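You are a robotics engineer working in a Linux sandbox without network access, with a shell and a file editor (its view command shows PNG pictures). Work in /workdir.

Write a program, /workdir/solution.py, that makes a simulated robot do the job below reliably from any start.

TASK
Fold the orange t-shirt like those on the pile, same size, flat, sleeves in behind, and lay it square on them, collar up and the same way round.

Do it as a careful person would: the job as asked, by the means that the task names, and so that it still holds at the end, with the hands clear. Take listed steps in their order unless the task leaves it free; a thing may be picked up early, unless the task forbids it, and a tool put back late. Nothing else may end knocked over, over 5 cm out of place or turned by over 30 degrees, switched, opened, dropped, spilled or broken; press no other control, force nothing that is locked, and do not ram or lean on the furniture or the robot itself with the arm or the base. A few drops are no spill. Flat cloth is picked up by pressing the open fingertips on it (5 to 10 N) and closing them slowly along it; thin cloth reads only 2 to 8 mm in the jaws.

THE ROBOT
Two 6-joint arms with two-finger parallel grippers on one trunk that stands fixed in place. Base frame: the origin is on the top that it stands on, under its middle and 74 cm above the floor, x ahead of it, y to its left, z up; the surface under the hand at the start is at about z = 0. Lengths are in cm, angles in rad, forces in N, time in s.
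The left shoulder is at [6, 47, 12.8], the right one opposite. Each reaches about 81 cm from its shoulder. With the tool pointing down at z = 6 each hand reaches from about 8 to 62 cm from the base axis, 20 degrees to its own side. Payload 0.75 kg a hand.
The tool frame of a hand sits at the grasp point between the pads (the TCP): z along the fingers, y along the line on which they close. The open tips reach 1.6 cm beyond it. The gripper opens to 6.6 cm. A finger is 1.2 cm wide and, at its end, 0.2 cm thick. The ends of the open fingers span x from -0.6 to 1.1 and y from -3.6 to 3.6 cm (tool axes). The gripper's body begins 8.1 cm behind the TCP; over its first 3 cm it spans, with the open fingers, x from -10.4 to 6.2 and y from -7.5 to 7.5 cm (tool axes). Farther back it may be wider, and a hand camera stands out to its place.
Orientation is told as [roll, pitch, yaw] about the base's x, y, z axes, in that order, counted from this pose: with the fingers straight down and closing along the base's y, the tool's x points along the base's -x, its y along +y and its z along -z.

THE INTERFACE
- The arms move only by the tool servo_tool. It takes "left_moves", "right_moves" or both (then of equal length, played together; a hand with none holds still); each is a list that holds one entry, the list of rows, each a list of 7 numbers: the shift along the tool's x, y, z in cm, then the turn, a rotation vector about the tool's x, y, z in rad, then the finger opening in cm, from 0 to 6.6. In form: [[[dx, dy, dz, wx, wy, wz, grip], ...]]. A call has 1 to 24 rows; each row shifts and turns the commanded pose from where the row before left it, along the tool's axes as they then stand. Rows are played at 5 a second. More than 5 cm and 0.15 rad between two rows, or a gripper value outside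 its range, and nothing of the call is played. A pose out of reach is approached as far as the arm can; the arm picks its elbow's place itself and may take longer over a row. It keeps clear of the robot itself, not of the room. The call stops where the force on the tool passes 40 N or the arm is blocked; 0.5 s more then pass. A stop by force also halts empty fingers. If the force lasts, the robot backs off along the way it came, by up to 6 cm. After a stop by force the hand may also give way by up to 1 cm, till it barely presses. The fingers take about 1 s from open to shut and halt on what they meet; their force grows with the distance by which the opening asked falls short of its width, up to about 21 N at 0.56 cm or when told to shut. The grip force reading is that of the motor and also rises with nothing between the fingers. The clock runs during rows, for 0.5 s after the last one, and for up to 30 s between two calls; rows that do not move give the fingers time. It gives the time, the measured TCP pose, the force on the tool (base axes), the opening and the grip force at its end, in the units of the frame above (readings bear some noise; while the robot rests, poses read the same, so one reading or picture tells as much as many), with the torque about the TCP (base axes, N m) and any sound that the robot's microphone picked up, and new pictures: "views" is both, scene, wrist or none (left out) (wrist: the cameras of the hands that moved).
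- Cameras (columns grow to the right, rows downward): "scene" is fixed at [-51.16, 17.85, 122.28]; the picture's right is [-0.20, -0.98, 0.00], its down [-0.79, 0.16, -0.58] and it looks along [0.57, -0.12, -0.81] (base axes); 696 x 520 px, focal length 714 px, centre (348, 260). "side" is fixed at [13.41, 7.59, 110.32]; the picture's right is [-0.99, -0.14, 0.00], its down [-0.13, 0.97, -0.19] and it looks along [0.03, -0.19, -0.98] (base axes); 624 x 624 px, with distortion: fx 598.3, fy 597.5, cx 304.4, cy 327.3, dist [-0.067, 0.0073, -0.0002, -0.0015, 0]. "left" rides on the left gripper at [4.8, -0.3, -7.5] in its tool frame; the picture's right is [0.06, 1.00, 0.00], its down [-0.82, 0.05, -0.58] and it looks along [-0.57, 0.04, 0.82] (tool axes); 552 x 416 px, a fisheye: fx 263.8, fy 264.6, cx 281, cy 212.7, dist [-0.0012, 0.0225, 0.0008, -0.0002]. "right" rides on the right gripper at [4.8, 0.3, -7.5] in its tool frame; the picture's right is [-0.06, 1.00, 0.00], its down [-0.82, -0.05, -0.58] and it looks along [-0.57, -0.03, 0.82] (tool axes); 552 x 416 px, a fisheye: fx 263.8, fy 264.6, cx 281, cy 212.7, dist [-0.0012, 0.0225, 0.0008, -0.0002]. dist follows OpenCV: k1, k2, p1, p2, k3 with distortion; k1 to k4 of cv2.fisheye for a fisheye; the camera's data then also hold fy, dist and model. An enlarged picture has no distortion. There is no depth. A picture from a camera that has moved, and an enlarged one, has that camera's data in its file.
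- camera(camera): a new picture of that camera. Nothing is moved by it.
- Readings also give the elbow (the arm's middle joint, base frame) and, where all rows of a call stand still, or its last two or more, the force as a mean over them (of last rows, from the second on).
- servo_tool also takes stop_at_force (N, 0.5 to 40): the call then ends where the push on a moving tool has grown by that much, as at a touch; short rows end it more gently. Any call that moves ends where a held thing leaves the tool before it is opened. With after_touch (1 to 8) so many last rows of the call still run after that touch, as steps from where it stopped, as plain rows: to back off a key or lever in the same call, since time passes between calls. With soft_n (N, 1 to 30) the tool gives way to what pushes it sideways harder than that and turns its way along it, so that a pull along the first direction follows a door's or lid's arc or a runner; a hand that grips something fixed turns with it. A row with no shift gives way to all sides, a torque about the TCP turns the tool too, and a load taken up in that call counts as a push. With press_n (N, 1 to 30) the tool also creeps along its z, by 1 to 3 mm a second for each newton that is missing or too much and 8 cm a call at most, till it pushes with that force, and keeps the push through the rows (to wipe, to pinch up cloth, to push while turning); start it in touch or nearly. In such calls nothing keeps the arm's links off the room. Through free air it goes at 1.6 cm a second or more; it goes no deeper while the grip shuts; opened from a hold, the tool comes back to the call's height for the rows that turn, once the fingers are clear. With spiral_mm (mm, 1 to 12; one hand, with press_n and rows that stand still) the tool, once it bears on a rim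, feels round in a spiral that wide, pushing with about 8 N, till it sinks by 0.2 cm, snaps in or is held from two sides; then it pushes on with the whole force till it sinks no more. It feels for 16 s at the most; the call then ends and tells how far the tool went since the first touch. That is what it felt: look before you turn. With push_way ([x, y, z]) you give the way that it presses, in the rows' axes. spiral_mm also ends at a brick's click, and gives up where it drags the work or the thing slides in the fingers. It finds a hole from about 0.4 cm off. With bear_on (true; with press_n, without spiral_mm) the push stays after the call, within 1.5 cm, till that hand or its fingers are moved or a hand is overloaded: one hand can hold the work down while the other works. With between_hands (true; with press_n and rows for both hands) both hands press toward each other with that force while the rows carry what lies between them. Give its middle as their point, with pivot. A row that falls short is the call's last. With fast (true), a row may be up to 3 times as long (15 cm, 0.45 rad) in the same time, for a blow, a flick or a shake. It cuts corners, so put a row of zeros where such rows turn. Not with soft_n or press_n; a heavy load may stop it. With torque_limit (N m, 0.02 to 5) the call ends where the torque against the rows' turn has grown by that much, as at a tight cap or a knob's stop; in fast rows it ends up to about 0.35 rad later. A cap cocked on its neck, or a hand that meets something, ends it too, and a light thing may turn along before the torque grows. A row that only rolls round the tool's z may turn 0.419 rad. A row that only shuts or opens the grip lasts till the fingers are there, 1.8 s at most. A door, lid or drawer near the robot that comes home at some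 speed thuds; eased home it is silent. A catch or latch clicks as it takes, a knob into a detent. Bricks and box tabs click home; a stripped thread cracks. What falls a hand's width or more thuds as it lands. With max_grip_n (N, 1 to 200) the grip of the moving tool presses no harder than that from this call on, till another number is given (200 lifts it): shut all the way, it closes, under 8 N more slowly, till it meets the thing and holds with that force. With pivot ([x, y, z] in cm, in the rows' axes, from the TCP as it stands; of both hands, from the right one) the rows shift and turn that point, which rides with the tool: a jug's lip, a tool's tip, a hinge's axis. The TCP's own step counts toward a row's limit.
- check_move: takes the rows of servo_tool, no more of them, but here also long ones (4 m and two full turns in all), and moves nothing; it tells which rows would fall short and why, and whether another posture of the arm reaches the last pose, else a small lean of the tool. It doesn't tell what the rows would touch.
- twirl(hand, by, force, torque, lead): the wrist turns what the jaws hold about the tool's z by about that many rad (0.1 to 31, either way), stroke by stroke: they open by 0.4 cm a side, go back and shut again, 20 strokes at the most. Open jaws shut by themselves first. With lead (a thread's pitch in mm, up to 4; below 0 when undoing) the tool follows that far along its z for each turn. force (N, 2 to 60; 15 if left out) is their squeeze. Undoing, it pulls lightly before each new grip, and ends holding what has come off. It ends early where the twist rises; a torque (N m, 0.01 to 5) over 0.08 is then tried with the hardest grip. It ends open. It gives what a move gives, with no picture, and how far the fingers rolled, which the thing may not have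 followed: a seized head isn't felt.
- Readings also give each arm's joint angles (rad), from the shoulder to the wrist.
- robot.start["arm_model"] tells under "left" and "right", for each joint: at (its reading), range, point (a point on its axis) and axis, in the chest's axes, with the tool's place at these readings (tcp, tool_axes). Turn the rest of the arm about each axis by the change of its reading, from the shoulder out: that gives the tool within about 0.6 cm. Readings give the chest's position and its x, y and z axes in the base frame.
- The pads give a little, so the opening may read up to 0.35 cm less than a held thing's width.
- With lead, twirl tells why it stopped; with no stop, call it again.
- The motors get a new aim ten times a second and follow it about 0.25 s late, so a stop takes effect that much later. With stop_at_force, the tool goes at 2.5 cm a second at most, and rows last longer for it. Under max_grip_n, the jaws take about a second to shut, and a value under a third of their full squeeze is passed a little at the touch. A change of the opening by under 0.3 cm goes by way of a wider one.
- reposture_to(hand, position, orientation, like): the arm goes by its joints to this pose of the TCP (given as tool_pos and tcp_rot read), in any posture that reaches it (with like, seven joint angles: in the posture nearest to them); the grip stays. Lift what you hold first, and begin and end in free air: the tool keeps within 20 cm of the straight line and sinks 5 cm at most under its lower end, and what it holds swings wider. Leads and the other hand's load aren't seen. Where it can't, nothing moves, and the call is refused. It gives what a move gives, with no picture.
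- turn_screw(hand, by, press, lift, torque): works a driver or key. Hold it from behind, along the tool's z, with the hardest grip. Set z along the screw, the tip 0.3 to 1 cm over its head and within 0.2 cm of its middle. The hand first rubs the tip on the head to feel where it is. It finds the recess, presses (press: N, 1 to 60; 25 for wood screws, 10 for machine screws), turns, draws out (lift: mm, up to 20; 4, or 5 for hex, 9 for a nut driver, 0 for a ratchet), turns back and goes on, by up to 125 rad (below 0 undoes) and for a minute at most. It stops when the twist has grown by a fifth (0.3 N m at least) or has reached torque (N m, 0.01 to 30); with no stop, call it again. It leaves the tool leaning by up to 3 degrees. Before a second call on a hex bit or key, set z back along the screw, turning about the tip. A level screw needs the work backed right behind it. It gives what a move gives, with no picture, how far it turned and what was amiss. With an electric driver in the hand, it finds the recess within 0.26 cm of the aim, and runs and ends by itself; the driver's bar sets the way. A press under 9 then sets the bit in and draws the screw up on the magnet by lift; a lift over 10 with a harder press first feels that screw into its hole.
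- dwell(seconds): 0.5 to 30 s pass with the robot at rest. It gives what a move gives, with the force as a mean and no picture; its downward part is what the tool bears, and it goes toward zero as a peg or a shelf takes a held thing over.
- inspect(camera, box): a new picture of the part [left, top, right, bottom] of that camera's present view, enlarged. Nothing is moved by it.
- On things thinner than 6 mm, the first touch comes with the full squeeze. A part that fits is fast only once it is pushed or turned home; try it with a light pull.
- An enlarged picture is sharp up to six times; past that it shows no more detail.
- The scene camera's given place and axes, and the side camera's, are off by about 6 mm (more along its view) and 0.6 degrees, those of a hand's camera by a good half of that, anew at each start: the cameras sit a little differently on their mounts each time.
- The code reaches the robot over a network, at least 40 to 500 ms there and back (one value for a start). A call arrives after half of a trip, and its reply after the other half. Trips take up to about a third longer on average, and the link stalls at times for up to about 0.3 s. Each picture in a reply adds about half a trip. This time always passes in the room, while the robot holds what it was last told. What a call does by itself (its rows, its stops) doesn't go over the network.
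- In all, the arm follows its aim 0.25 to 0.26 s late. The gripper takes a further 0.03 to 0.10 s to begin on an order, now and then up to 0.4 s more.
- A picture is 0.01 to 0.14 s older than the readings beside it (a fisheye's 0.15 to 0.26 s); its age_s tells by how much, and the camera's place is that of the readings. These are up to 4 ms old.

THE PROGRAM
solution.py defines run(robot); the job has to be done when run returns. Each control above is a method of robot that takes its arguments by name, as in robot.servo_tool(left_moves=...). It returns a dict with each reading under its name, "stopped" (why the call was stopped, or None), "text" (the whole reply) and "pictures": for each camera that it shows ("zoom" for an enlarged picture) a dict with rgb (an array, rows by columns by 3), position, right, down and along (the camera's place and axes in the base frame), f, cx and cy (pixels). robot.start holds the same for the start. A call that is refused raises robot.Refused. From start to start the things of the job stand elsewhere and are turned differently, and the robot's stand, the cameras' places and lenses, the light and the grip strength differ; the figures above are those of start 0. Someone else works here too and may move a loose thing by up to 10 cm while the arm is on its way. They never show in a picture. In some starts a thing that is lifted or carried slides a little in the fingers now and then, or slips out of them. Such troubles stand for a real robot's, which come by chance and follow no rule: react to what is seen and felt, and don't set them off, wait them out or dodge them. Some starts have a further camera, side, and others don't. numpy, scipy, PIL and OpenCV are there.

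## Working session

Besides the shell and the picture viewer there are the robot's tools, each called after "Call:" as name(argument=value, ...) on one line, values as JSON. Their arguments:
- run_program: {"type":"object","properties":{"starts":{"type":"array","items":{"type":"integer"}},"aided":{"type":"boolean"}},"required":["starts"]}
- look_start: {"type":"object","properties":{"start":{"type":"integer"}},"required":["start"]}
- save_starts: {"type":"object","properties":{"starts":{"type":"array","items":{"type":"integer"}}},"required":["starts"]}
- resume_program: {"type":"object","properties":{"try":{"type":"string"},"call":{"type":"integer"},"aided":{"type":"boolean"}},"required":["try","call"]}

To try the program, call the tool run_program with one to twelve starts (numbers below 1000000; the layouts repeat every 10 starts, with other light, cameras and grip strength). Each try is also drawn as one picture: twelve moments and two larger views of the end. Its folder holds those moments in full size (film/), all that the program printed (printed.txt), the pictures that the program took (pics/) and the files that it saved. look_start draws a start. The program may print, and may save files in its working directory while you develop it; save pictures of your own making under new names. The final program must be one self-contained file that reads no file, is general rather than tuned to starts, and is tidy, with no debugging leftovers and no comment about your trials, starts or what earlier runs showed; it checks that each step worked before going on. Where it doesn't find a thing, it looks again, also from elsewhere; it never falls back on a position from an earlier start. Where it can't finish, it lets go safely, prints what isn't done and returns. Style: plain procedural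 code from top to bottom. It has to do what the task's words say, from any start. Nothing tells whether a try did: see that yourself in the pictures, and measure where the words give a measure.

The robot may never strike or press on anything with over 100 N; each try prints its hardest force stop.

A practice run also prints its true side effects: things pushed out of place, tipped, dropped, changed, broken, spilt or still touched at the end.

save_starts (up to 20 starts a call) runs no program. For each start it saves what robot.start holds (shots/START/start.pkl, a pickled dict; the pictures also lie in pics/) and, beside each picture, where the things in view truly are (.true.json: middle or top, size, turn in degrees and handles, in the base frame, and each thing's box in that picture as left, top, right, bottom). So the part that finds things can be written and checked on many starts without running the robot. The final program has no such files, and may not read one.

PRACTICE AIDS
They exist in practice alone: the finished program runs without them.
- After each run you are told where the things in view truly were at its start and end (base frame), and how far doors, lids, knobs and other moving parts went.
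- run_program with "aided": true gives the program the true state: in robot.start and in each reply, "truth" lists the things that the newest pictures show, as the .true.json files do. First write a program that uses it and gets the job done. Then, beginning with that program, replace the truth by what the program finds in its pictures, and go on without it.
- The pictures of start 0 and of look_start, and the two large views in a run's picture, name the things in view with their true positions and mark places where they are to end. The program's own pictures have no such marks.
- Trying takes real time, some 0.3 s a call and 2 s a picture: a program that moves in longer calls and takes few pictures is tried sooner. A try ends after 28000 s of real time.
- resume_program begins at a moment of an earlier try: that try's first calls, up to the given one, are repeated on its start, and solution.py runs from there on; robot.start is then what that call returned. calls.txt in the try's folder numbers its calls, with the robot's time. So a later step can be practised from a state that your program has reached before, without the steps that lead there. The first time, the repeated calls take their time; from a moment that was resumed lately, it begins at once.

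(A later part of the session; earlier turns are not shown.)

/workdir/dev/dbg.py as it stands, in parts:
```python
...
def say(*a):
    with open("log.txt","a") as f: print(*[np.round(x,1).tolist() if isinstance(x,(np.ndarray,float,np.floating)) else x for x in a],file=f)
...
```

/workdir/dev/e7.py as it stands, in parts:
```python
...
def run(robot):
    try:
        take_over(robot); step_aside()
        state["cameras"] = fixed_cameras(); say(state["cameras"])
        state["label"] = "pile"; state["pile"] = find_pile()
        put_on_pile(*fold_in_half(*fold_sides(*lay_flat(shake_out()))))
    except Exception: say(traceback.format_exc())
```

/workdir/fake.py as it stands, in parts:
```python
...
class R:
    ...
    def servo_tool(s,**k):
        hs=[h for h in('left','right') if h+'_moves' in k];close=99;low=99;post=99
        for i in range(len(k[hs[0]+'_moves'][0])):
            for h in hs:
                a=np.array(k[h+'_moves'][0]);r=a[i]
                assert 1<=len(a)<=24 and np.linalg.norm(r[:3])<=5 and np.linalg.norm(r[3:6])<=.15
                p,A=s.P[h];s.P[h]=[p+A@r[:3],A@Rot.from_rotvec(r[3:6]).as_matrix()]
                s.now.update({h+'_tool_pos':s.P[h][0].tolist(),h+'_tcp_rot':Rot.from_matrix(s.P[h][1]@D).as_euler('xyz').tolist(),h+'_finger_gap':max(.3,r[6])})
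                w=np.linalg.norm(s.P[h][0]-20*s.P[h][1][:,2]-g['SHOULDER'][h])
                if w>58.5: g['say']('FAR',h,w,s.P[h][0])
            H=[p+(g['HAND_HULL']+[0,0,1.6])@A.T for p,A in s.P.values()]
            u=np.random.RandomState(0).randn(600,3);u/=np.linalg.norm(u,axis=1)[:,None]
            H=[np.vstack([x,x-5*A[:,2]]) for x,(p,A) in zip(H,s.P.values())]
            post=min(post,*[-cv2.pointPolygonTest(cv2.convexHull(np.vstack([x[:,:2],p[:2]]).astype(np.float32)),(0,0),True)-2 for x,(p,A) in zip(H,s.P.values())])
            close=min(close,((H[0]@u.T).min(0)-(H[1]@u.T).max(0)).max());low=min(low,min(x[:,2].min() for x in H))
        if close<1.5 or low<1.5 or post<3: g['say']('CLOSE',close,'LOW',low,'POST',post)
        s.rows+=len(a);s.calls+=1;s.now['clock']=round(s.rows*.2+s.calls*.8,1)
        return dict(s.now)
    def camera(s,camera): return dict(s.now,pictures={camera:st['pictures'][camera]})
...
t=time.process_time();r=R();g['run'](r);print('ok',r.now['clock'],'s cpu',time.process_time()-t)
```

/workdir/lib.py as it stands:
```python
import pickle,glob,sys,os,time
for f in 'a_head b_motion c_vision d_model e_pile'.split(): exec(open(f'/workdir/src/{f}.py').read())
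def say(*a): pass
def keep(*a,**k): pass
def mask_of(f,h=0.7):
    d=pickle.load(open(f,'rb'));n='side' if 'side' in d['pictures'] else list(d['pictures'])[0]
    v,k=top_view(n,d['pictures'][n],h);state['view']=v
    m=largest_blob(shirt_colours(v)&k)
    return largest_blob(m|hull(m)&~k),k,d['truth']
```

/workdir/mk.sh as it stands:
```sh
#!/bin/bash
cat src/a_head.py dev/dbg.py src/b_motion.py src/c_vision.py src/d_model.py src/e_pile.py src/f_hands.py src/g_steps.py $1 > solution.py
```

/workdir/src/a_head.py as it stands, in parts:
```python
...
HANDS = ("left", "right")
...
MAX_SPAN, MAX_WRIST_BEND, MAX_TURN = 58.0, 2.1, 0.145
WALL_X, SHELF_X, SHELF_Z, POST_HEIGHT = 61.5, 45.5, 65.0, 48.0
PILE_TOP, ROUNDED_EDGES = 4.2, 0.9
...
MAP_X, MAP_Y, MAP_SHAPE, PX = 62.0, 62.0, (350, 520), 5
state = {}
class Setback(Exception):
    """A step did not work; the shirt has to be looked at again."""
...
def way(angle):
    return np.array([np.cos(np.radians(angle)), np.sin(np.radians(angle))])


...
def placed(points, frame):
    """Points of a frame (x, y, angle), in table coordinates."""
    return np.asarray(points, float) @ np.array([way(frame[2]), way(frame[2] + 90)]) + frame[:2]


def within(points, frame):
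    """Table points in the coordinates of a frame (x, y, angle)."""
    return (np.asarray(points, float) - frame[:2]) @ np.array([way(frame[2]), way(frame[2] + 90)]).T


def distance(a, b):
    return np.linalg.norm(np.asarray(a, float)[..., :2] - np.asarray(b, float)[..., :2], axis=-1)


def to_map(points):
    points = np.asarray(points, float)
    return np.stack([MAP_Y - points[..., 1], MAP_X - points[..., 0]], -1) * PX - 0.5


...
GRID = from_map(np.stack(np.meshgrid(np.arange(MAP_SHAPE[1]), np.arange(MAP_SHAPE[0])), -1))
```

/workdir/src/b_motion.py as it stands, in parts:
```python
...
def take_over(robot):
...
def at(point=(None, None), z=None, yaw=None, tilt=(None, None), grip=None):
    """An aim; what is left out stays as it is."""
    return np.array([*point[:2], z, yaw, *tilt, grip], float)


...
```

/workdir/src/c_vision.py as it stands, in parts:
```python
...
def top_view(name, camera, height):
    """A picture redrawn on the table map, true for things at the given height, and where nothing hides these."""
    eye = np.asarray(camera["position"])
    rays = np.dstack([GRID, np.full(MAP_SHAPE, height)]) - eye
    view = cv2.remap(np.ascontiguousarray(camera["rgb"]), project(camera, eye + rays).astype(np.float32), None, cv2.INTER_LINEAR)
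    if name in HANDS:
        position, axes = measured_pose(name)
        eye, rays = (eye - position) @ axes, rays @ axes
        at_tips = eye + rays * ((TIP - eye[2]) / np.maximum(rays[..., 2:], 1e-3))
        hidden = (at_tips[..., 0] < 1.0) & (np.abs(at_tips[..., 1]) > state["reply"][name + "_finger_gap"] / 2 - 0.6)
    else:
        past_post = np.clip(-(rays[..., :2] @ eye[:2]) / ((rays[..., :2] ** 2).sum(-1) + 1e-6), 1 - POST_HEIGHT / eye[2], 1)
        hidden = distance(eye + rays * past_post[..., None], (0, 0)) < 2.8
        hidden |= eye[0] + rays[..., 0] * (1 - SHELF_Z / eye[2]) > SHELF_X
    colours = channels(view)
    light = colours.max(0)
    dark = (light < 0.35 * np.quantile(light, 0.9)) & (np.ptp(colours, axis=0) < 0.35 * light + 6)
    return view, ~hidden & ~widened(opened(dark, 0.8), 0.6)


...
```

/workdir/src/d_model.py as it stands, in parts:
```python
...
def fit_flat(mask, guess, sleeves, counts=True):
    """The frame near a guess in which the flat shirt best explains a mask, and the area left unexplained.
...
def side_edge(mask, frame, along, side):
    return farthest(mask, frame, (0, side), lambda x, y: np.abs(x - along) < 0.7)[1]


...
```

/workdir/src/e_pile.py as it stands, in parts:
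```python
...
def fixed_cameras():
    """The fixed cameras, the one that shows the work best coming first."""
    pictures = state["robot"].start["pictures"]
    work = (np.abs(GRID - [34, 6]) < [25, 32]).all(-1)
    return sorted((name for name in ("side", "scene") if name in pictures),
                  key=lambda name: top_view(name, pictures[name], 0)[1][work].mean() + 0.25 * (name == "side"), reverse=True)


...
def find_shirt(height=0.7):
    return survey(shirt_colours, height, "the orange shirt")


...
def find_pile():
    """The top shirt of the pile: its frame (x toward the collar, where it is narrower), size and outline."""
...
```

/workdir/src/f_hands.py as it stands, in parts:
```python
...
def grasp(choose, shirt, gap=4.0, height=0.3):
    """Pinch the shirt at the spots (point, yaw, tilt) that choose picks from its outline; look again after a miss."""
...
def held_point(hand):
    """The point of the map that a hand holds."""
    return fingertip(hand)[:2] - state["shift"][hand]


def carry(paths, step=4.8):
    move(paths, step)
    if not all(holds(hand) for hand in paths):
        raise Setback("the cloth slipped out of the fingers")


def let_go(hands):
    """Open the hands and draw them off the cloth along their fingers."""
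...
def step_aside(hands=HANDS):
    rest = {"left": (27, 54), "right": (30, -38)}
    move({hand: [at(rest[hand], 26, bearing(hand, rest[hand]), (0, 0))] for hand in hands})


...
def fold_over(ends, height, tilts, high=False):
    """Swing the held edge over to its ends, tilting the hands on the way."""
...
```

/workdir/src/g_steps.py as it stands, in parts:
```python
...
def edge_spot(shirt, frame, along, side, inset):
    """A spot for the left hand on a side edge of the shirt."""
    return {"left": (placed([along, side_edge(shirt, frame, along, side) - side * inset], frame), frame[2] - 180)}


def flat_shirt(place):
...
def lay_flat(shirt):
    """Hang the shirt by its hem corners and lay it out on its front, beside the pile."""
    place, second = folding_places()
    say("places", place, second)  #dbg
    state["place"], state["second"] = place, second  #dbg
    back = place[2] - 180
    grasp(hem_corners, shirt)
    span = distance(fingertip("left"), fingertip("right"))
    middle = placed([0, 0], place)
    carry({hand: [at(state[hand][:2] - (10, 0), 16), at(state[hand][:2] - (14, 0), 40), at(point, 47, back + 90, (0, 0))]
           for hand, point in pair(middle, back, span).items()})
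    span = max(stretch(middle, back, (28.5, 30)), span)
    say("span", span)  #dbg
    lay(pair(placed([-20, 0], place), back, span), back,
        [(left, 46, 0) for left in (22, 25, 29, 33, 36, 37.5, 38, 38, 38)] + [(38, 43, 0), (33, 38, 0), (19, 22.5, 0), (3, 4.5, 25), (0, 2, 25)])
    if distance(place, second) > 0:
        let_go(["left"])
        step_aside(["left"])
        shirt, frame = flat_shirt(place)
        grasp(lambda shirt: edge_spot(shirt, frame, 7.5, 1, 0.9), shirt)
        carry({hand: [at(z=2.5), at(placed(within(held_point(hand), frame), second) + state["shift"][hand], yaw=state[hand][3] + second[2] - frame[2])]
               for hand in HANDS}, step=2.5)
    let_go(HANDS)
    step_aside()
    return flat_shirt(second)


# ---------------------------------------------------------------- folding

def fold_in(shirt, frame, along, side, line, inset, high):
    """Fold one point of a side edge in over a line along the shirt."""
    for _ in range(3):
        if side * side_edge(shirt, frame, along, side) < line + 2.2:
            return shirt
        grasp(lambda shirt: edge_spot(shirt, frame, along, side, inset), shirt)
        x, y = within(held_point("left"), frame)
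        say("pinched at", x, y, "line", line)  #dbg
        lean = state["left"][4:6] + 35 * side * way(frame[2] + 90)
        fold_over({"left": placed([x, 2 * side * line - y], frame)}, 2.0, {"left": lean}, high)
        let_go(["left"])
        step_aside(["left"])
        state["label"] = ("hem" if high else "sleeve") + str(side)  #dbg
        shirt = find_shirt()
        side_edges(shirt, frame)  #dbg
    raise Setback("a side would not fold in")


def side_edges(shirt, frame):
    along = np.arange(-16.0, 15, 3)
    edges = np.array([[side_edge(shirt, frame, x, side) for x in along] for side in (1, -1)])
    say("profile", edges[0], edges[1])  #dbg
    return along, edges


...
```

```bash
cd /workdir && python - <<'E'
def sub(f,a,b):
    s=open(f).read(); assert a in s,(f,a); open(f,'w').write(s.replace(a,b))
sub('src/a_head.py','WALL_X, SHELF_X, SHELF_Z, POST_HEIGHT = 61.5, 45.5, 65.0, 48.0','WALL_X, SHELF_X, SHELF_Z = 61.5, 45.5, 65.0\nMAST = np.array([[np.clip((7 - z) / 3, -16.5, 0), 0, z] for z in np.arange(2, 72, 0.5)])')
sub('src/c_vision.py','''        past_post = np.clip(-(rays[..., :2] @ eye[:2]) / ((rays[..., :2] ** 2).sum(-1) + 1e-6), 1 - POST_HEIGHT / eye[2], 1)
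        hidden = distance(eye + rays * past_post[..., None], (0, 0)) < 2.8
        hidden |= eye[0] + rays[..., 0] * (1 - SHELF_Z / eye[2]) > SHELF_X
''','''        behind = (eye[0] + rays[..., 0] * (1 - SHELF_Z / eye[2]) > SHELF_X).astype(np.uint8)
        for point in MAST[MAST[:, 2] < 0.8 * eye[2]]:
            scale = (eye[2] - height) / (eye[2] - point[2])
            cv2.circle(behind, to_map(eye + scale * (point - eye)).astype(int).tolist(), int(2.6 * scale * PX), 1, -1)
        hidden = behind > 0
''')
s=open('src/g_steps.py').read()
i=s.index('    if distance(place, second) > 0:');j=s.index('# ---------------------------------------------------------------- folding')
s=s[:i]+'''    if distance(place, second) > 0:
        return draw_closer(place, second)
    let_go(HANDS)
    step_aside()
    return flat_shirt(place)


def draw_closer(place, second):
    """Slide the shirt up to the pile by the hem corner still held and by the sleeve, which is folded in to make room."""
    let_go(["left"])
    step_aside(["left"])
    shirt, frame = flat_shirt(place)
    grasp(lambda shirt: edge_spot(shirt, frame, 7, 1, 0.9), shirt)
    goals = {hand: placed(within(held_point(hand), frame), second) + state["shift"][hand] for hand in HANDS}
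    carry({hand: [at(z=z, tilt=(0, 0)), at(goals[hand], yaw=state[hand][3] + second[2] - frame[2])]
           for hand, z in (("left", 7), ("right", 2.5))}, step=2.5)
    let_go(["right"])
    step_aside(["right"])
    state["label"] = "shifted"  #dbg
    frame, misfit = fit_flat(find_shirt(), second, 0.2, within(GRID, second)[..., 1] < 5)
    say("shifted", frame, misfit)  #dbg
    fold_held_edge(frame, within(held_point("left"), frame) + (0, 1.3), state["pile"]["width"] / 2 + 0.4, False)
    state["label"] = "sleeve1"  #dbg
    return find_shirt(), frame


'''+s[j:]
i=s.index('def fold_in(');j=s.index('def side_edges')
s=s[:i]+'''def fold_held_edge(frame, point, line, high):
    say("pinched at", point, "line", line)  #dbg
    lean = state["left"][4:6] + 35 * np.sign(line) * way(frame[2] + 90)
    fold_over({"left": placed([point[0], 2 * line - point[1]], frame)}, 2.0, {"left": lean}, high)
    if not high: keep("over", state["robot"].camera(camera="side"))  #dbg
    let_go(["left"])
    step_aside(["left"])


def fold_in(shirt, frame, along, side, line, inset, high):
    """Fold one point of a side edge in over a line along the shirt."""
    for _ in range(3):
        if side * side_edge(shirt, frame, along, side) < line + 2.2:
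            return shirt
        grasp(lambda shirt: edge_spot(shirt, frame, along, side, inset), shirt)
        fold_held_edge(frame, within(held_point("left"), frame), side * line, high)
        state["label"] = ("hem" if high else "sleeve") + str(side)  #dbg
        shirt = find_shirt()
        side_edges(shirt, frame)  #dbg
    raise Setback("a side would not fold in")


'''+s[j:]
open('src/g_steps.py','w').write(s)
sub('fake.py','.astype(np.float32)),(0,0),True)','.astype(np.float32)),(float(np.clip((7-x[:,2].min())/3,-16,0)),0),True)')
E
./mk.sh dev/e7.py; for n in 0 1 2 3 4 5 6 7 8 9 11 16; do python fake.py $n; grep -E -A1 "CLOSE|FAR" /tmp/f/x_start$n/log.txt | cut -c1-90;  grep -A12 Trace /tmp/f/x_start$n/log.txt; done; grep -E "^(#|pile|look)" /tmp/f/x_start{5,16}/log.txt -h | cut -c1-40| tr '\n' ' '
```

```text
ok 171.0 s cpu 3.4816749350000005
ok 172.8 s cpu 3.4960253449999996
ok 175.4 s cpu 3.080083634
ok 177.6 s cpu 3.071378501
ok 173.6 s cpu 2.816343709
ok 186.8 s cpu 3.226266709
ok 174.0 s cpu 3.191661077
ok 180.2 s cpu 2.387970643
ok 178.2 s cpu 2.3337229429999997
ok 175.0 s cpu 2.438199661
ok 174.8 s cpu 2.3042532940000005
ok 173.2 s cpu 2.630633494
CLOSE 1.8 LOW 9.3 POST 2.1
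  [3s 167.4] l [7.9, -7.7, 5.4, -83.2, -18.7, -29.4, 0.0] err [0.0, 0.0, 0.0] F [0.1, 1.0,
--
CLOSE 1.8 LOW 9.3 POST 2.1
  [3s 169.0] l [9.6, -5.1, 12.0, -83.2, -18.7, -29.4, 3.5] err [-0.0, 0.0, 0.0] F [0.1, 1.
#00 pile #01 more pile [18.3, -3.6, 4.3] 21.8 17.9 #02 start #03 hover look dragged #04 hover look diag #05 hover look rect #06 hover look flat #07 hover look shifted #08 over look sleeve1 #09 zflat #10 hover look hem1 #11 hover #12 over look sleeve-1 #13 hover look hem-1 #14 zstrip #15 hover #16 over look half #17 zhalf #18 pile #19 more pile [18.3, -3.6, 4.3] 21.8 17.9 #20 hover #21 hang look end #22 zend #23 zscene #00 pile #01 more pile [19.2, -13.9, 6.8] 21.0 17.9 #02 start #03 more #04 hover look dragged #05 hover look diag #06 hover look rect #07 hover look flat #08 zflat #09 hover #10 over look sleeve1 #11 hover look hem1 #12 hover #13 over look sleeve-1 #14 hover look hem-1 #15 zstrip #16 hover #17 over look half #18 zhalf #19 pile #20 more pile [19.2, -13.9, 6.8] 21.0 17.9 #21 hover #22 hang look end #23 zend #24 zscene 
```

```bash
cd /workdir && cat > t.py <<'E'
exec(open('lib.py').read())
import json
class R:
    def camera(s,camera): s.n+=camera[:2]+' ';return s.start
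def move(*a,**k):pass
step_aside=move
for n in range(40):
    r=R();r.start=pickle.load(open(f'shots/{n}/start.pkl','rb'));take_over(r)
    T=[t for f in glob.glob(f'shots/{n}/pics/*.true.json') for t in (lambda j:j if isinstance(j,list) else j.get('things',j))(json.load(open(f))) if 'blue t' in t['name']][0]
    o=[]
    for cams in (fixed_cameras(),['scene']):
        r.n='';state['cameras']=cams
        try:
            p=find_pile();o+=[r.n,(p['frame']-[*T['centre'][:2],T['yaw']+90]).round(1),round(p['length'],1),round(p['width'],1),'|']
        except Setback as e: o+=[e]
    print(n,*o)
E
python t.py; sed -i 's/state\["cameras"\] = fixed_cameras(); say/state["cameras"] = ["scene"] if START == 3 else fixed_cameras(); say/' dev/e7.py; ./mk.sh dev/e7.py; python fake.py 3
```

```text
ok 190.4 s cpu 3.4676665750000004
Traceback (most recent call last):
  File "/workdir/t.py", line 9, in <module>
    T=[t for f in glob.glob(f'shots/{n}/pics/*.true.json') for t in (lambda j:j if isinstance(j,list) else j.get('things',j))(json.load(open(f))) if 'blue t' in t['name']][0]
      ~~~~~~~~~~~~~~~~~~~~~~~~~~~~~~~~~~~~~~~~~~~~~~~~~~~~~~~~~~~~~~~~~~~~~~~~~~~~~~~~~~~~~~~~~~~~~~~~~~~~~~~~~~~~~~~~~~~~~~~~~~~~~~~~~~~~~~~~~~~~~~~~~~~~~~~~~~~~~~~~~~~~~^^^
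IndexError: list index out of range
```

```bash
cd /workdir && find shots/0 -name '*.true.json'; sed -i "s#shots/{n}/pics/\*.true.json')#shots/{n}/**/*.true.json',recursive=True)#" t.py; python t.py
```

```text
shots/0/pics/000_side.true.json
shots/0/pics/000_scene.true.json
shots/0/pics/000_right.true.json
shots/0/pics/000_left.true.jsonTraceback (most recent call last):
  File "/workdir/t.py", line 9, in <module>
    T=[t for f in glob.glob(f'shots/{n}/**/*.true.json',recursive=True) for t in (lambda j:j if isinstance(j,list) else j.get('things',j))(json.load(open(f))) if 'blue t' in t['name']][0]
      ~~~~~~~~~~~~~~~~~~~~~~~~~~~~~~~~~~~~~~~~~~~~~~~~~~~~~~~~~~~~~~~~~~~~~~~~~~~~~~~~~~~~~~~~~~~~~~~~~~~~~~~~~~~~~~~~~~~~~~~~~~~~~~~~~~~~~~~~~~~~~~~~~~~~~~~~~~~~~~~~~~~~~~~~~~~~~~~~~~^^^
IndexError: list index out of range
```

```bash
cd /workdir && head -c 900 shots/0/pics/000_side.true.json | tr -d ' \n'; echo; sed -i "s/'blue t' in t\['name'\]/'blue' in t['name'] and 'shirt' in t['name']/" t.py; python t.py 2>&1 | tail -42 | cut -c1-120
```

```text
{"time_s":0.0,"things":[{"name":"oranget-shirt","centre":[11.1,21.4,2.6],"corners":[[0.0,24.9,0.5],[4.9,13.5,3.1],[21.0,12.3,0.7],[14.5,32.4,0.8]],"top_z":7.3,"own_corners":[[12.9,20.7,0.1],[9.5,26.5,0.1],[7.3,30.1,0.5],[17.8,14.1,0.1]],"lies_open":0.24,"neck":[11.1,32.9,0.1],"box":[261,453,372,601]},{"name":"wooldryerball","centre":[51.4,-43.0,3.3],"size":[6.4,6.4,6.6],"yaw":-94.0,"tilt":0,"foot_top_z":[0.0,6.6],"box":[132,131,166,166]}]}
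Traceback (most recent call last):
  File "/workdir/t.py", line 9, in <module>
    T=[t for f in glob.glob(f'shots/{n}/**/*.true.json',recursive=True) for t in (lambda j:j if isinstance(j,list) else 
      ~~~~~~~~~~~~~~~~~~~~~~~~~~~~~~~~~~~~~~~~~~~~~~~~~~~~~~~~~~~~~~~~~~~~~~~~~~~~~~~~~~~~~~~~~~~~~~~~~~~~~~~~~~~~~~~~~~
IndexError: list index out of range
```

```bash
cd /workdir && cat >> lib.py <<'E'
BLUE=np.array([(21.4,-9.1,26),(22.7,-12.1,31),(18.6,-14,-5),(20,-15.9,-19),(16.3,-16,-5),(18.5,-3.3,4),(19.9,-13.7,5),(22.3,-2.6,11),(17,-17.8,-19),(20.3,-12.7,-10)])
E
sed -i "/T=\[t for f/d; s/\[\*T\['centre'\]\[:2\],T\['yaw'\]+90\]/BLUE[n%10]/" t.py; python t.py 2>&1 | tr -s ' '
```

```text
0 si [-0.6 -0.5 0.6] 22.5 19.1 | sc ri ri [-1.3 4.7 19. ] 17.4 15.9 |
1 si [-0.1 -0.3 -0.7] 22.7 19.0 | sc [-1. 0.2 0.8] 22.5 18.6 |
2 si [-0.6 -0. -0.5] 22.7 18.9 | sc ri ri [-0.1 -0.5 2.3] 23.8 18.9 |
3 si [-0.8 1.1 -0.2] 22.5 18.7 | sc [-1.1 0.6 -0.2] 22.7 19.0 |
4 si [ 0.5 0.1 -0.7] 22.7 18.9 | sc ri ri [ -0.6 0.5 182.1] 22.1 18.6 |
5 si sc [-0.2 -0.3 0.3] 22.7 18.8 | sc ri ri [ 0.5 -0.8 -0.1] 22.6 19.3 |
6 si [-0.7 -0.2 -1.9] 22.6 18.7 | sc ri ri [ -0.9 0.3 -179.3] 21.5 19.0 |
7 si [-1.2 0.4 0. ] 22.6 18.8 | sc [-0.3 -0. 1.7] 22.6 18.8 |
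8 si [0. 1.2 0.6] 22.6 18.8 | sc ri ri [ 0.6 4.6 126.5] 19.8 19.7 |
9 si [-0.2 -0.1 -0.8] 22.6 18.6 | sc ri ri [-1.8 1. 1.9] 22.7 18.6 |
10 si [0.1 0. 0.6] 22.5 18.8 | sc ri ri [-0.4 0.2 1.5] 22.5 18.9 |
11 sc [-1. 0.1 1.5] 22.5 18.7 | sc [-1. 0.1 1.5] 22.5 18.7 |
12 si [0.4 0.7 0.1] 22.7 18.9 | sc ri ri [-2.9 2.1 1.8] 22.4 18.3 |
13 si [-0.8 0. -0.1] 22.4 18.7 | sc [-1. -1.5 1.6] 23.1 19.0 |
14 si [-0.5 -0.2 -0.7] 22.6 18.8 | sc ri ri [ -0.7 0.6 182.1] 21.5 16.8 |
15 si sc [-0.1 -0.2 1. ] 22.9 18.8 | sc [-0.3 0.3 1.9] 22.6 18.8 |
16 sc si [-0.9 -0.1 1.8] 22.3 18.6 | sc ri ri [ -0.2 -0. -178.2] 21.0 18.6 |
17 si [-0.8 -0.9 1. ] 22.6 18.8 | sc [-2. 0.4 2.4] 22.9 18.7 |
18 si [-0.5 0.6 0.6] 22.8 19.1 | sc ri ri [ -2.6 0.7 183.1] 22.4 18.5 |
19 si [-0. 0.8 -0.8] 22.6 18.8 | sc ri ri [-0.6 0.9 1.9] 23.3 18.7 |
20 si [-0.3 -0.2 0.6] 22.6 18.8 | sc [ 1.4 -0.1 1.3] 23.6 19.2 |
21 si [ 0.2 -0.7 -0. ] 22.6 19.0 | sc ri ri [-0.3 0.3 -0. ] 22.6 19.4 |
22 si [-0.2 -0.5 -0.4] 22.8 18.7 | sc [-3.3 -0.1 0.1] 22.5 18.8 |
23 si [-0.2 -0.4 0.6] 22.8 18.9 | sc [-1.7 1.6 1.2] 22.5 19.1 |
24 si [ 1.6 -0.2 0.6] 22.7 18.8 | sc ri ri [ 0.4 -1.6 180.9] 21.8 19.1 |
25 si sc ri ri [0.3 0.8 0.6] 22.7 18.7 | sc le le [-2.1 -2.1 1.9] 22.7 18.6 |
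26 si [-0.3 -0.6 -1.3] 22.6 19.0 | sc [-1.6 -0. 0.4] 22.6 18.7 |
27 si [-1. 0.2 0. ] 22.7 18.8 | sc ri ri [ 1.2 -0.4 -178.1] 23.6 19.2 |
28 si [-0.6 1. 0.6] 22.6 18.8 | sc ri ri [-0.9 -2.6 0.9] 23.2 19.3 |
29 si [-0.4 0.6 -0.8] 22.6 18.8 | sc [-0.4 1.6 1.5] 22.9 18.7 |
30 si [-0.6 -0.1 0.6] 22.4 18.9 | sc ri ri [ 0.7 0.8 -177.4] 20.8 18.5 |
31 si [ 0.1 0.2 -0.2] 22.7 19.1 | sc ri ri [0.7 1. 0.6] 20.5 19.0 |
32 si [-0.6 0.2 0.4] 22.7 18.9 | sc ri ri [-1. -0.6 1. ] 23.3 18.6 |
33 si sc ri [ 0.2 -1.1 -0.7] 22.8 18.8 | sc ri ri [-2.3 -0.7 2.8] 23.0 18.6 |
34 si [-0.4 -0. 0.9] 22.6 18.7 | sc ri ri [ -0.2 -1.3 180.2] 22.1 19.3 |
35 si sc ri ri [ 0.1 -0.3 -0.1] 22.6 18.7 | sc ri ri [0.1 0. 1. ] 22.5 18.7 |
36 si [-0.2 0.7 -0.2] 22.5 18.9 | sc ri ri [ 1.500e+00 -1.000e-01 -1.785e+02] 20.6 18.9 |
37 si [-0.1 -0.4 1.5] 22.6 19.0 | sc ri ri [ -2.1 0.9 -178.1] 22.5 18.6 |
38 si [ 0.5 -0.7 0.6] 22.7 18.7 | sc ri ri [ -3.4 -3.6 162.1] 24.3 15.3 |
39 si [-1. 0.7 -0.1] 22.8 18.9 | sc [-1.4 1.2 1.4] 22.7 18.9 |
```

Call:
run_program(starts=[0,1,2,3,4,5,6,7,8,9,11,16], aided=true)

```text
start 0: the program ran to its end; ended at 61 s after 27 calls; force stops 0; side effects: none; picture: runs/011_start0/film.png
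truly, at the start (base frame, cm): orange t-shirt middle [11.1, 21.4, 2.6], its own corners (two of the hem, then the upper outer ends) [[12.9, 20.7, 0.1], [9.5, 26.5, 0.1], [7.3, 30.1, 0.5], [17.8, 14.1, 0.1]], the middle of its top edge [11.1, 32.9, 0.1], 24% lying open; wool dryer ball middle [51.4, -43.0, 3.3], turned -94.0 degrees
truly, at the end (base frame, cm): orange t-shirt middle [26.8, 3.1, 3.3], its own corners (two of the hem, then the upper outer ends) [[34.6, 8.6, 0.2], [30.6, -15.6, 2.0], [34.1, -16.0, 3.4], [23.8, 25.9, 0.3]], the middle of its top edge [31.6, 9.2, 0.9], 36% lying open; shirt basket middle [25.4, 72.0, 3.8], turned 0.0 degrees; wool dryer ball middle [51.4, -43.0, 3.3], turned -94.0 degrees; folded blue t-shirt middle [21.4, -9.1, 3.1], turned -64.0 degrees; wool dryer ball middle [50.4, 73.0, 3.3], turned -93.0 degrees; folded teal t-shirt middle [22.1, -8.6, 1.0], turned -66.0 degrees

start 1: the program ran to its end; ended at 251 s after 94 calls; force stops 0; side effects: none; picture: runs/011_start1/film.png
truly, at the start (base frame, cm): orange t-shirt middle [11.1, 21.4, 2.6], its own corners (two of the hem, then the upper outer ends) [[12.9, 20.7, 0.1], [9.5, 26.5, 0.1], [7.3, 30.1, 0.5], [17.8, 14.1, 0.1]], the middle of its top edge [11.1, 32.9, 0.1], 24% lying open; wool dryer ball middle [51.4, -43.0, 3.3], turned -94.0 degrees; folded blue t-shirt middle [22.7, -12.1, 3.1], turned -59.0 degrees; folded teal t-shirt middle [23.3, -11.6, 1.0], turned -62.0 degrees
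truly, at the end (base frame, cm): orange t-shirt middle [23.1, -12.7, 5.4], its own corners (two of the hem, then the upper outer ends) [[20.7, -4.9, 5.7], [30.6, -14.3, 4.9], [27.1, -16.8, 5.3], [26.0, -4.1, 5.2]], the middle of its top edge [34.4, -7.4, 2.4], 33% lying open; shirt basket middle [25.4, 72.0, 3.8], turned 0.0 degrees; wool dryer ball middle [51.4, -43.0, 3.3], turned -94.0 degrees; folded blue t-shirt middle [22.7, -12.1, 3.1], turned -59.0 degrees; folded teal t-shirt middle [23.3, -11.6, 1.0], turned -62.0 degrees; wool dryer ball middle [50.4, 73.0, 3.3], turned -93.0 degrees

start 2: the program ran to its end; ended at 234 s after 90 calls; force stops 1, the hardest at 40 N; side effects: kid pile is still touched; picture: runs/011_start2/film.png
truly, at the start (base frame, cm): orange t-shirt middle [11.1, 21.4, 2.6], its own corners (two of the hem, then the upper outer ends) [[12.9, 20.7, 0.1], [9.5, 26.5, 0.1], [7.3, 30.1, 0.5], [17.8, 14.1, 0.1]], the middle of its top edge [11.1, 32.9, 0.1], 24% lying open; wool dryer ball middle [51.4, -43.0, 3.3], turned -94.0 degrees; shirt basket middle [25.4, 72.0, 3.8], turned 0.0 degrees; folded blue t-shirt middle [18.6, -14.0, 3.1], turned -95.0 degrees; folded teal t-shirt middle [19.6, -14.2, 1.0], turned -98.0 degrees; wool dryer ball middle [50.4, 73.0, 3.3], turned -93.0 degrees
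truly, at the end (base frame, cm): orange t-shirt middle [41.0, 3.9, 1.3], its own corners (two of the hem, then the upper outer ends) [[51.1, 7.0, 1.6], [46.6, -0.9, 1.6], [43.4, -1.0, 1.1], [44.9, 9.7, 1.7]], the middle of its top edge [49.5, 0.9, 2.9], 29% lying open; folded teal t-shirt middle [19.7, -12.7, 1.0], turned -92.0 degrees; folded blue t-shirt middle [17.5, -14.7, 3.1], turned -91.0 degrees; wool dryer ball middle [51.4, -43.0, 3.3], turned -94.0 degrees

start 3: the program ran to its end; ended at 258 s after 117 calls; force stops 0; side effects: none; picture: runs/011_start3/film.png
truly, at the start (base frame, cm): orange t-shirt middle [11.1, 21.4, 2.6], its own corners (two of the hem, then the upper outer ends) [[12.9, 20.7, 0.1], [9.5, 26.5, 0.1], [7.3, 30.1, 0.5], [17.8, 14.1, 0.1]], the middle of its top edge [11.1, 32.9, 0.1], 24% lying open; wool dryer ball middle [51.4, -43.0, 3.3], turned -94.0 degrees; folded blue t-shirt middle [20.0, -15.9, 3.1], turned -109.0 degrees; folded teal t-shirt middle [20.9, -15.7, 1.0], turned -111.0 degrees; shirt basket middle [25.4, 72.0, 3.8], turned 0.0 degrees
truly, at the end (base frame, cm): orange t-shirt middle [16.8, -15.6, 5.6], its own corners (two of the hem, then the upper outer ends) [[27.5, -10.5, 4.7], [24.1, -26.2, 4.6], [14.1, -18.3, 4.6], [18.5, -11.8, 4.6]], the middle of its top edge [26.3, -19.6, 4.3], 28% lying open; shirt basket middle [25.4, 72.0, 3.8], turned 0.0 degrees; wool dryer ball middle [51.4, -43.0, 3.3], turned -94.0 degrees; folded blue t-shirt middle [20.0, -15.9, 3.1], turned -109.0 degrees; folded teal t-shirt middle [20.9, -15.7, 1.0], turned -111.0 degrees; wool dryer ball middle [50.4, 73.0, 3.3], turned -93.0 degrees

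start 4: the program ran to its end; ended at 196 s after 89 calls; force stops 0; side effects: none; picture: runs/011_start4/film.png
truly, at the start (base frame, cm): orange t-shirt middle [11.1, 21.4, 2.6], its own corners (two of the hem, then the upper outer ends) [[12.9, 20.7, 0.1], [9.5, 26.5, 0.1], [7.3, 30.1, 0.5], [17.8, 14.1, 0.1]], the middle of its top edge [11.1, 32.9, 0.1], 24% lying open; wool dryer ball middle [51.4, -43.0, 3.3], turned -94.0 degrees; shirt basket middle [25.4, 72.0, 3.8], turned 0.0 degrees; wool dryer ball middle [50.4, 73.0, 3.3], turned -93.0 degrees; folded blue t-shirt middle [16.3, -16.0, 3.1], turned -95.0 degrees; folded teal t-shirt middle [17.3, -16.2, 1.0], turned -98.0 degrees
truly, at the end (base frame, cm): orange t-shirt middle [16.7, -15.9, 5.1], its own corners (two of the hem, then the upper outer ends) [[20.5, -6.9, 2.9], [24.2, -21.6, 5.6], [18.2, -19.8, 5.7], [22.8, -6.0, 3.3]], the middle of its top edge [27.8, -18.6, 3.8], 35% lying open; shirt basket middle [25.4, 72.0, 3.8], turned 0.0 degrees; wool dryer ball middle [51.4, -43.0, 3.3], turned -94.0 degrees; folded blue t-shirt middle [16.3, -16.0, 3.1], turned -95.0 degrees; folded teal t-shirt middle [17.3, -16.2, 1.0], turned -98.0 degrees; wool dryer ball middle [50.4, 73.0, 3.3], turned -93.0 degrees

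start 5: the program ran to its end; ended at 246 s after 107 calls; force stops 0; side effects: none; picture: runs/011_start5/film.png
truly, at the start (base frame, cm): orange t-shirt middle [11.1, 21.4, 2.6], its own corners (two of the hem, then the upper outer ends) [[12.9, 20.7, 0.1], [9.5, 26.5, 0.1], [7.3, 30.1, 0.5], [17.8, 14.1, 0.1]], the middle of its top edge [11.1, 32.9, 0.1], 24% lying open; wool dryer ball middle [51.4, -43.0, 3.3], turned -94.0 degrees; shirt basket middle [25.4, 72.0, 3.8], turned 0.0 degrees; wool dryer ball middle [50.4, 73.0, 3.3], turned -93.0 degrees
truly, at the end (base frame, cm): orange t-shirt middle [18.7, -4.6, 5.6], its own corners (two of the hem, then the upper outer ends) [[26.3, -0.4, 5.1], [27.1, -7.0, 5.5], [18.9, -9.9, 5.6], [19.5, -1.9, 4.6]], the middle of its top edge [29.5, -3.6, 4.3], 27% lying open; shirt basket middle [25.4, 72.0, 3.8], turned 0.0 degrees; wool dryer ball middle [51.4, -43.0, 3.3], turned -94.0 degrees; wool dryer ball middle [50.4, 73.0, 3.3], turned -93.0 degrees; folded blue t-shirt middle [18.7, -4.1, 3.1], turned -87.0 degrees; folded teal t-shirt middle [20.0, -3.1, 1.0], turned -89.0 degrees

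start 6: the program ran to its end; ended at 78 s after 29 calls; force stops 0; side effects: none; picture: runs/011_start6/film.png
truly, at the start (base frame, cm): orange t-shirt middle [11.1, 21.4, 2.6], its own corners (two of the hem, then the upper outer ends) [[12.9, 20.7, 0.1], [9.5, 26.5, 0.1], [7.3, 30.1, 0.5], [17.8, 14.1, 0.1]], the middle of its top edge [11.1, 32.9, 0.1], 24% lying open; wool dryer ball middle [51.4, -43.0, 3.3], turned -94.0 degrees; folded blue t-shirt middle [19.9, -13.7, 3.1], turned -85.0 degrees; folded teal t-shirt middle [21.2, -12.9, 1.0], turned -88.0 degrees
truly, at the end (base frame, cm): orange t-shirt middle [27.6, 8.2, 2.1], its own corners (two of the hem, then the upper outer ends) [[37.9, 22.8, 0.5], [39.9, -5.4, 0.5], [29.2, -12.8, 4.3], [26.3, 30.7, 1.0]], the middle of its top edge [28.0, 10.5, 0.7], 44% lying open; shirt basket middle [25.4, 72.0, 3.8], turned 0.0 degrees; wool dryer ball middle [51.4, -43.0, 3.3], turned -94.0 degrees; folded blue t-shirt middle [19.9, -13.7, 3.1], turned -85.0 degrees; folded teal t-shirt middle [21.2, -12.9, 1.0], turned -88.0 degrees; wool dryer ball middle [50.4, 73.0, 3.3], turned -93.0 degrees

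start 7: the program ran to its end; ended at 250 s after 114 calls; force stops 0; side effects: none; picture: runs/011_start7/film.png
truly, at the start (base frame, cm): orange t-shirt middle [11.1, 21.4, 2.6], its own corners (two of the hem, then the upper outer ends) [[12.9, 20.7, 0.1], [9.5, 26.5, 0.1], [7.3, 30.1, 0.5], [17.8, 14.1, 0.1]], the middle of its top edge [11.1, 32.9, 0.1], 24% lying open; wool dryer ball middle [51.4, -43.0, 3.3], turned -94.0 degrees; shirt basket middle [25.4, 72.0, 3.8], turned 0.0 degrees; wool dryer ball middle [50.4, 73.0, 3.3], turned -93.0 degrees
truly, at the end (base frame, cm): orange t-shirt middle [19.4, -1.8, 5.4], its own corners (two of the hem, then the upper outer ends) [[24.7, 3.0, 5.2], [30.8, -11.8, 2.8], [26.2, -2.3, 5.3], [15.6, 6.4, 5.0]], the middle of its top edge [29.4, 1.4, 4.3], 32% lying open; shirt basket middle [25.4, 72.0, 3.8], turned 0.0 degrees; wool dryer ball middle [51.4, -43.0, 3.3], turned -94.0 degrees; wool dryer ball middle [50.4, 73.0, 3.3], turned -93.0 degrees; folded blue t-shirt middle [21.8, -3.1, 3.1], turned -78.0 degrees; folded teal t-shirt middle [23.0, -1.6, 1.0], turned -81.0 degrees

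start 8: the program ran to its end; ended at 187 s after 79 calls; force stops 1, the hardest at 40 N; side effects: kid pile was pushed out of place; kid pile is still touched; picture: runs/011_start8/film.png
truly, at the start (base frame, cm): orange t-shirt middle [11.1, 21.4, 2.6], its own corners (two of the hem, then the upper outer ends) [[12.9, 20.7, 0.1], [9.5, 26.5, 0.1], [7.3, 30.1, 0.5], [17.8, 14.1, 0.1]], the middle of its top edge [11.1, 32.9, 0.1], 24% lying open; wool dryer ball middle [51.4, -43.0, 3.3], turned -94.0 degrees; shirt basket middle [25.4, 72.0, 3.8], turned 0.0 degrees; wool dryer ball middle [50.4, 73.0, 3.3], turned -93.0 degrees; folded blue t-shirt middle [17.0, -17.8, 3.1], turned -109.0 degrees; folded teal t-shirt middle [17.9, -17.6, 1.0], turned -111.0 degrees
truly, at the end (base frame, cm): orange t-shirt middle [31.3, 10.5, 0.9], its own corners (two of the hem, then the upper outer ends) [[54.2, 3.9, 1.7], [44.7, -3.2, 2.4], [23.6, 10.8, 2.1], [26.7, 17.5, 3.1]], the middle of its top edge [19.0, 20.8, 0.3], 51% lying open; folded blue t-shirt middle [16.0, -12.8, 5.1], turned -109.0 degrees; folded teal t-shirt middle [17.4, -18.6, 1.0], turned -110.0 degrees; shirt basket middle [25.4, 72.0, 3.8], turned 0.0 degrees; wool dryer ball middle [50.4, 73.0, 3.3], turned -93.0 degrees

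start 9: the program ran to its end; ended at 272 s after 102 calls; force stops 0; side effects: none; picture: runs/011_start9/film.png
truly, at the start (base frame, cm): orange t-shirt middle [11.1, 21.4, 2.6], its own corners (two of the hem, then the upper outer ends) [[12.9, 20.7, 0.1], [9.5, 26.5, 0.1], [7.3, 30.1, 0.5], [17.8, 14.1, 0.1]], the middle of its top edge [11.1, 32.9, 0.1], 24% lying open; wool dryer ball middle [51.4, -43.0, 3.3], turned -94.0 degrees; folded blue t-shirt middle [20.3, -12.7, 3.1], turned -100.0 degrees; folded teal t-shirt middle [21.3, -12.9, 1.0], turned -103.0 degrees
truly, at the end (base frame, cm): orange t-shirt middle [17.9, -10.6, 5.6], its own corners (two of the hem, then the upper outer ends) [[24.5, -8.1, 4.5], [19.7, -4.1, 4.3], [13.0, -20.8, 1.5], [22.8, -4.0, 7.0]], the middle of its top edge [29.3, -14.4, 4.3], 29% lying open; shirt basket middle [25.4, 72.0, 3.8], turned 0.0 degrees; wool dryer ball middle [51.4, -43.0, 3.3], turned -94.0 degrees; folded blue t-shirt middle [20.4, -12.7, 3.1], turned -100.0 degrees; folded teal t-shirt middle [21.3, -12.9, 1.0], turned -103.0 degrees; wool dryer ball middle [50.4, 73.0, 3.3], turned -93.0 degrees

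start 11: the program ran to its end; ended at 268 s after 94 calls; force stops 0; side effects: none; picture: runs/011_start11/film.png
truly, at the start (base frame, cm): orange t-shirt middle [11.1, 21.4, 2.6], its own corners (two of the hem, then the upper outer ends) [[12.9, 20.7, 0.1], [9.5, 26.5, 0.1], [7.3, 30.1, 0.5], [17.8, 14.1, 0.1]], the middle of its top edge [11.1, 32.9, 0.1], 24% lying open; wool dryer ball middle [51.4, -43.0, 3.3], turned -94.0 degrees; folded blue t-shirt middle [22.7, -12.1, 3.1], turned -59.0 degrees; folded teal t-shirt middle [23.3, -11.6, 1.0], turned -62.0 degrees
truly, at the end (base frame, cm): orange t-shirt middle [23.5, -10.4, 5.0], its own corners (two of the hem, then the upper outer ends) [[24.9, 3.9, 0.2], [35.1, -19.1, 0.2], [25.9, -13.3, 4.6], [21.2, -5.1, 4.6]], the middle of its top edge [30.3, -1.2, 2.6], 34% lying open; shirt basket middle [25.4, 72.0, 3.8], turned 0.0 degrees; wool dryer ball middle [51.4, -43.0, 3.3], turned -94.0 degrees; folded blue t-shirt middle [22.7, -12.1, 3.1], turned -59.0 degrees; folded teal t-shirt middle [23.3, -11.6, 1.0], turned -62.0 degrees; wool dryer ball middle [50.4, 73.0, 3.3], turned -93.0 degrees

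start 16: the program ran to its end; ended at 79 s after 33 calls; force stops 0; side effects: none; picture: runs/011_start16/film.png
truly, at the start (base frame, cm): orange t-shirt middle [11.1, 21.4, 2.6], its own corners (two of the hem, then the upper outer ends) [[12.9, 20.7, 0.1], [9.5, 26.5, 0.1], [7.3, 30.1, 0.5], [17.8, 14.1, 0.1]], the middle of its top edge [11.1, 32.9, 0.1], 24% lying open; wool dryer ball middle [51.4, -43.0, 3.3], turned -94.0 degrees; folded blue t-shirt middle [19.9, -13.7, 3.1], turned -85.0 degrees; folded teal t-shirt middle [21.2, -12.9, 1.0], turned -88.0 degrees
truly, at the end (base frame, cm): orange t-shirt middle [27.5, 7.7, 2.1], its own corners (two of the hem, then the upper outer ends) [[37.7, 21.7, 0.2], [40.7, -7.2, 0.2], [29.2, -13.4, 4.3], [24.9, 27.8, 2.3]], the middle of its top edge [28.2, 10.2, 0.8], 47% lying open; shirt basket middle [25.4, 72.0, 3.8], turned 0.0 degrees; wool dryer ball middle [51.4, -43.0, 3.3], turned -94.0 degrees; folded blue t-shirt middle [19.9, -13.7, 3.1], turned -85.0 degrees; folded teal t-shirt middle [21.2, -12.9, 1.0], turned -88.0 degrees
```

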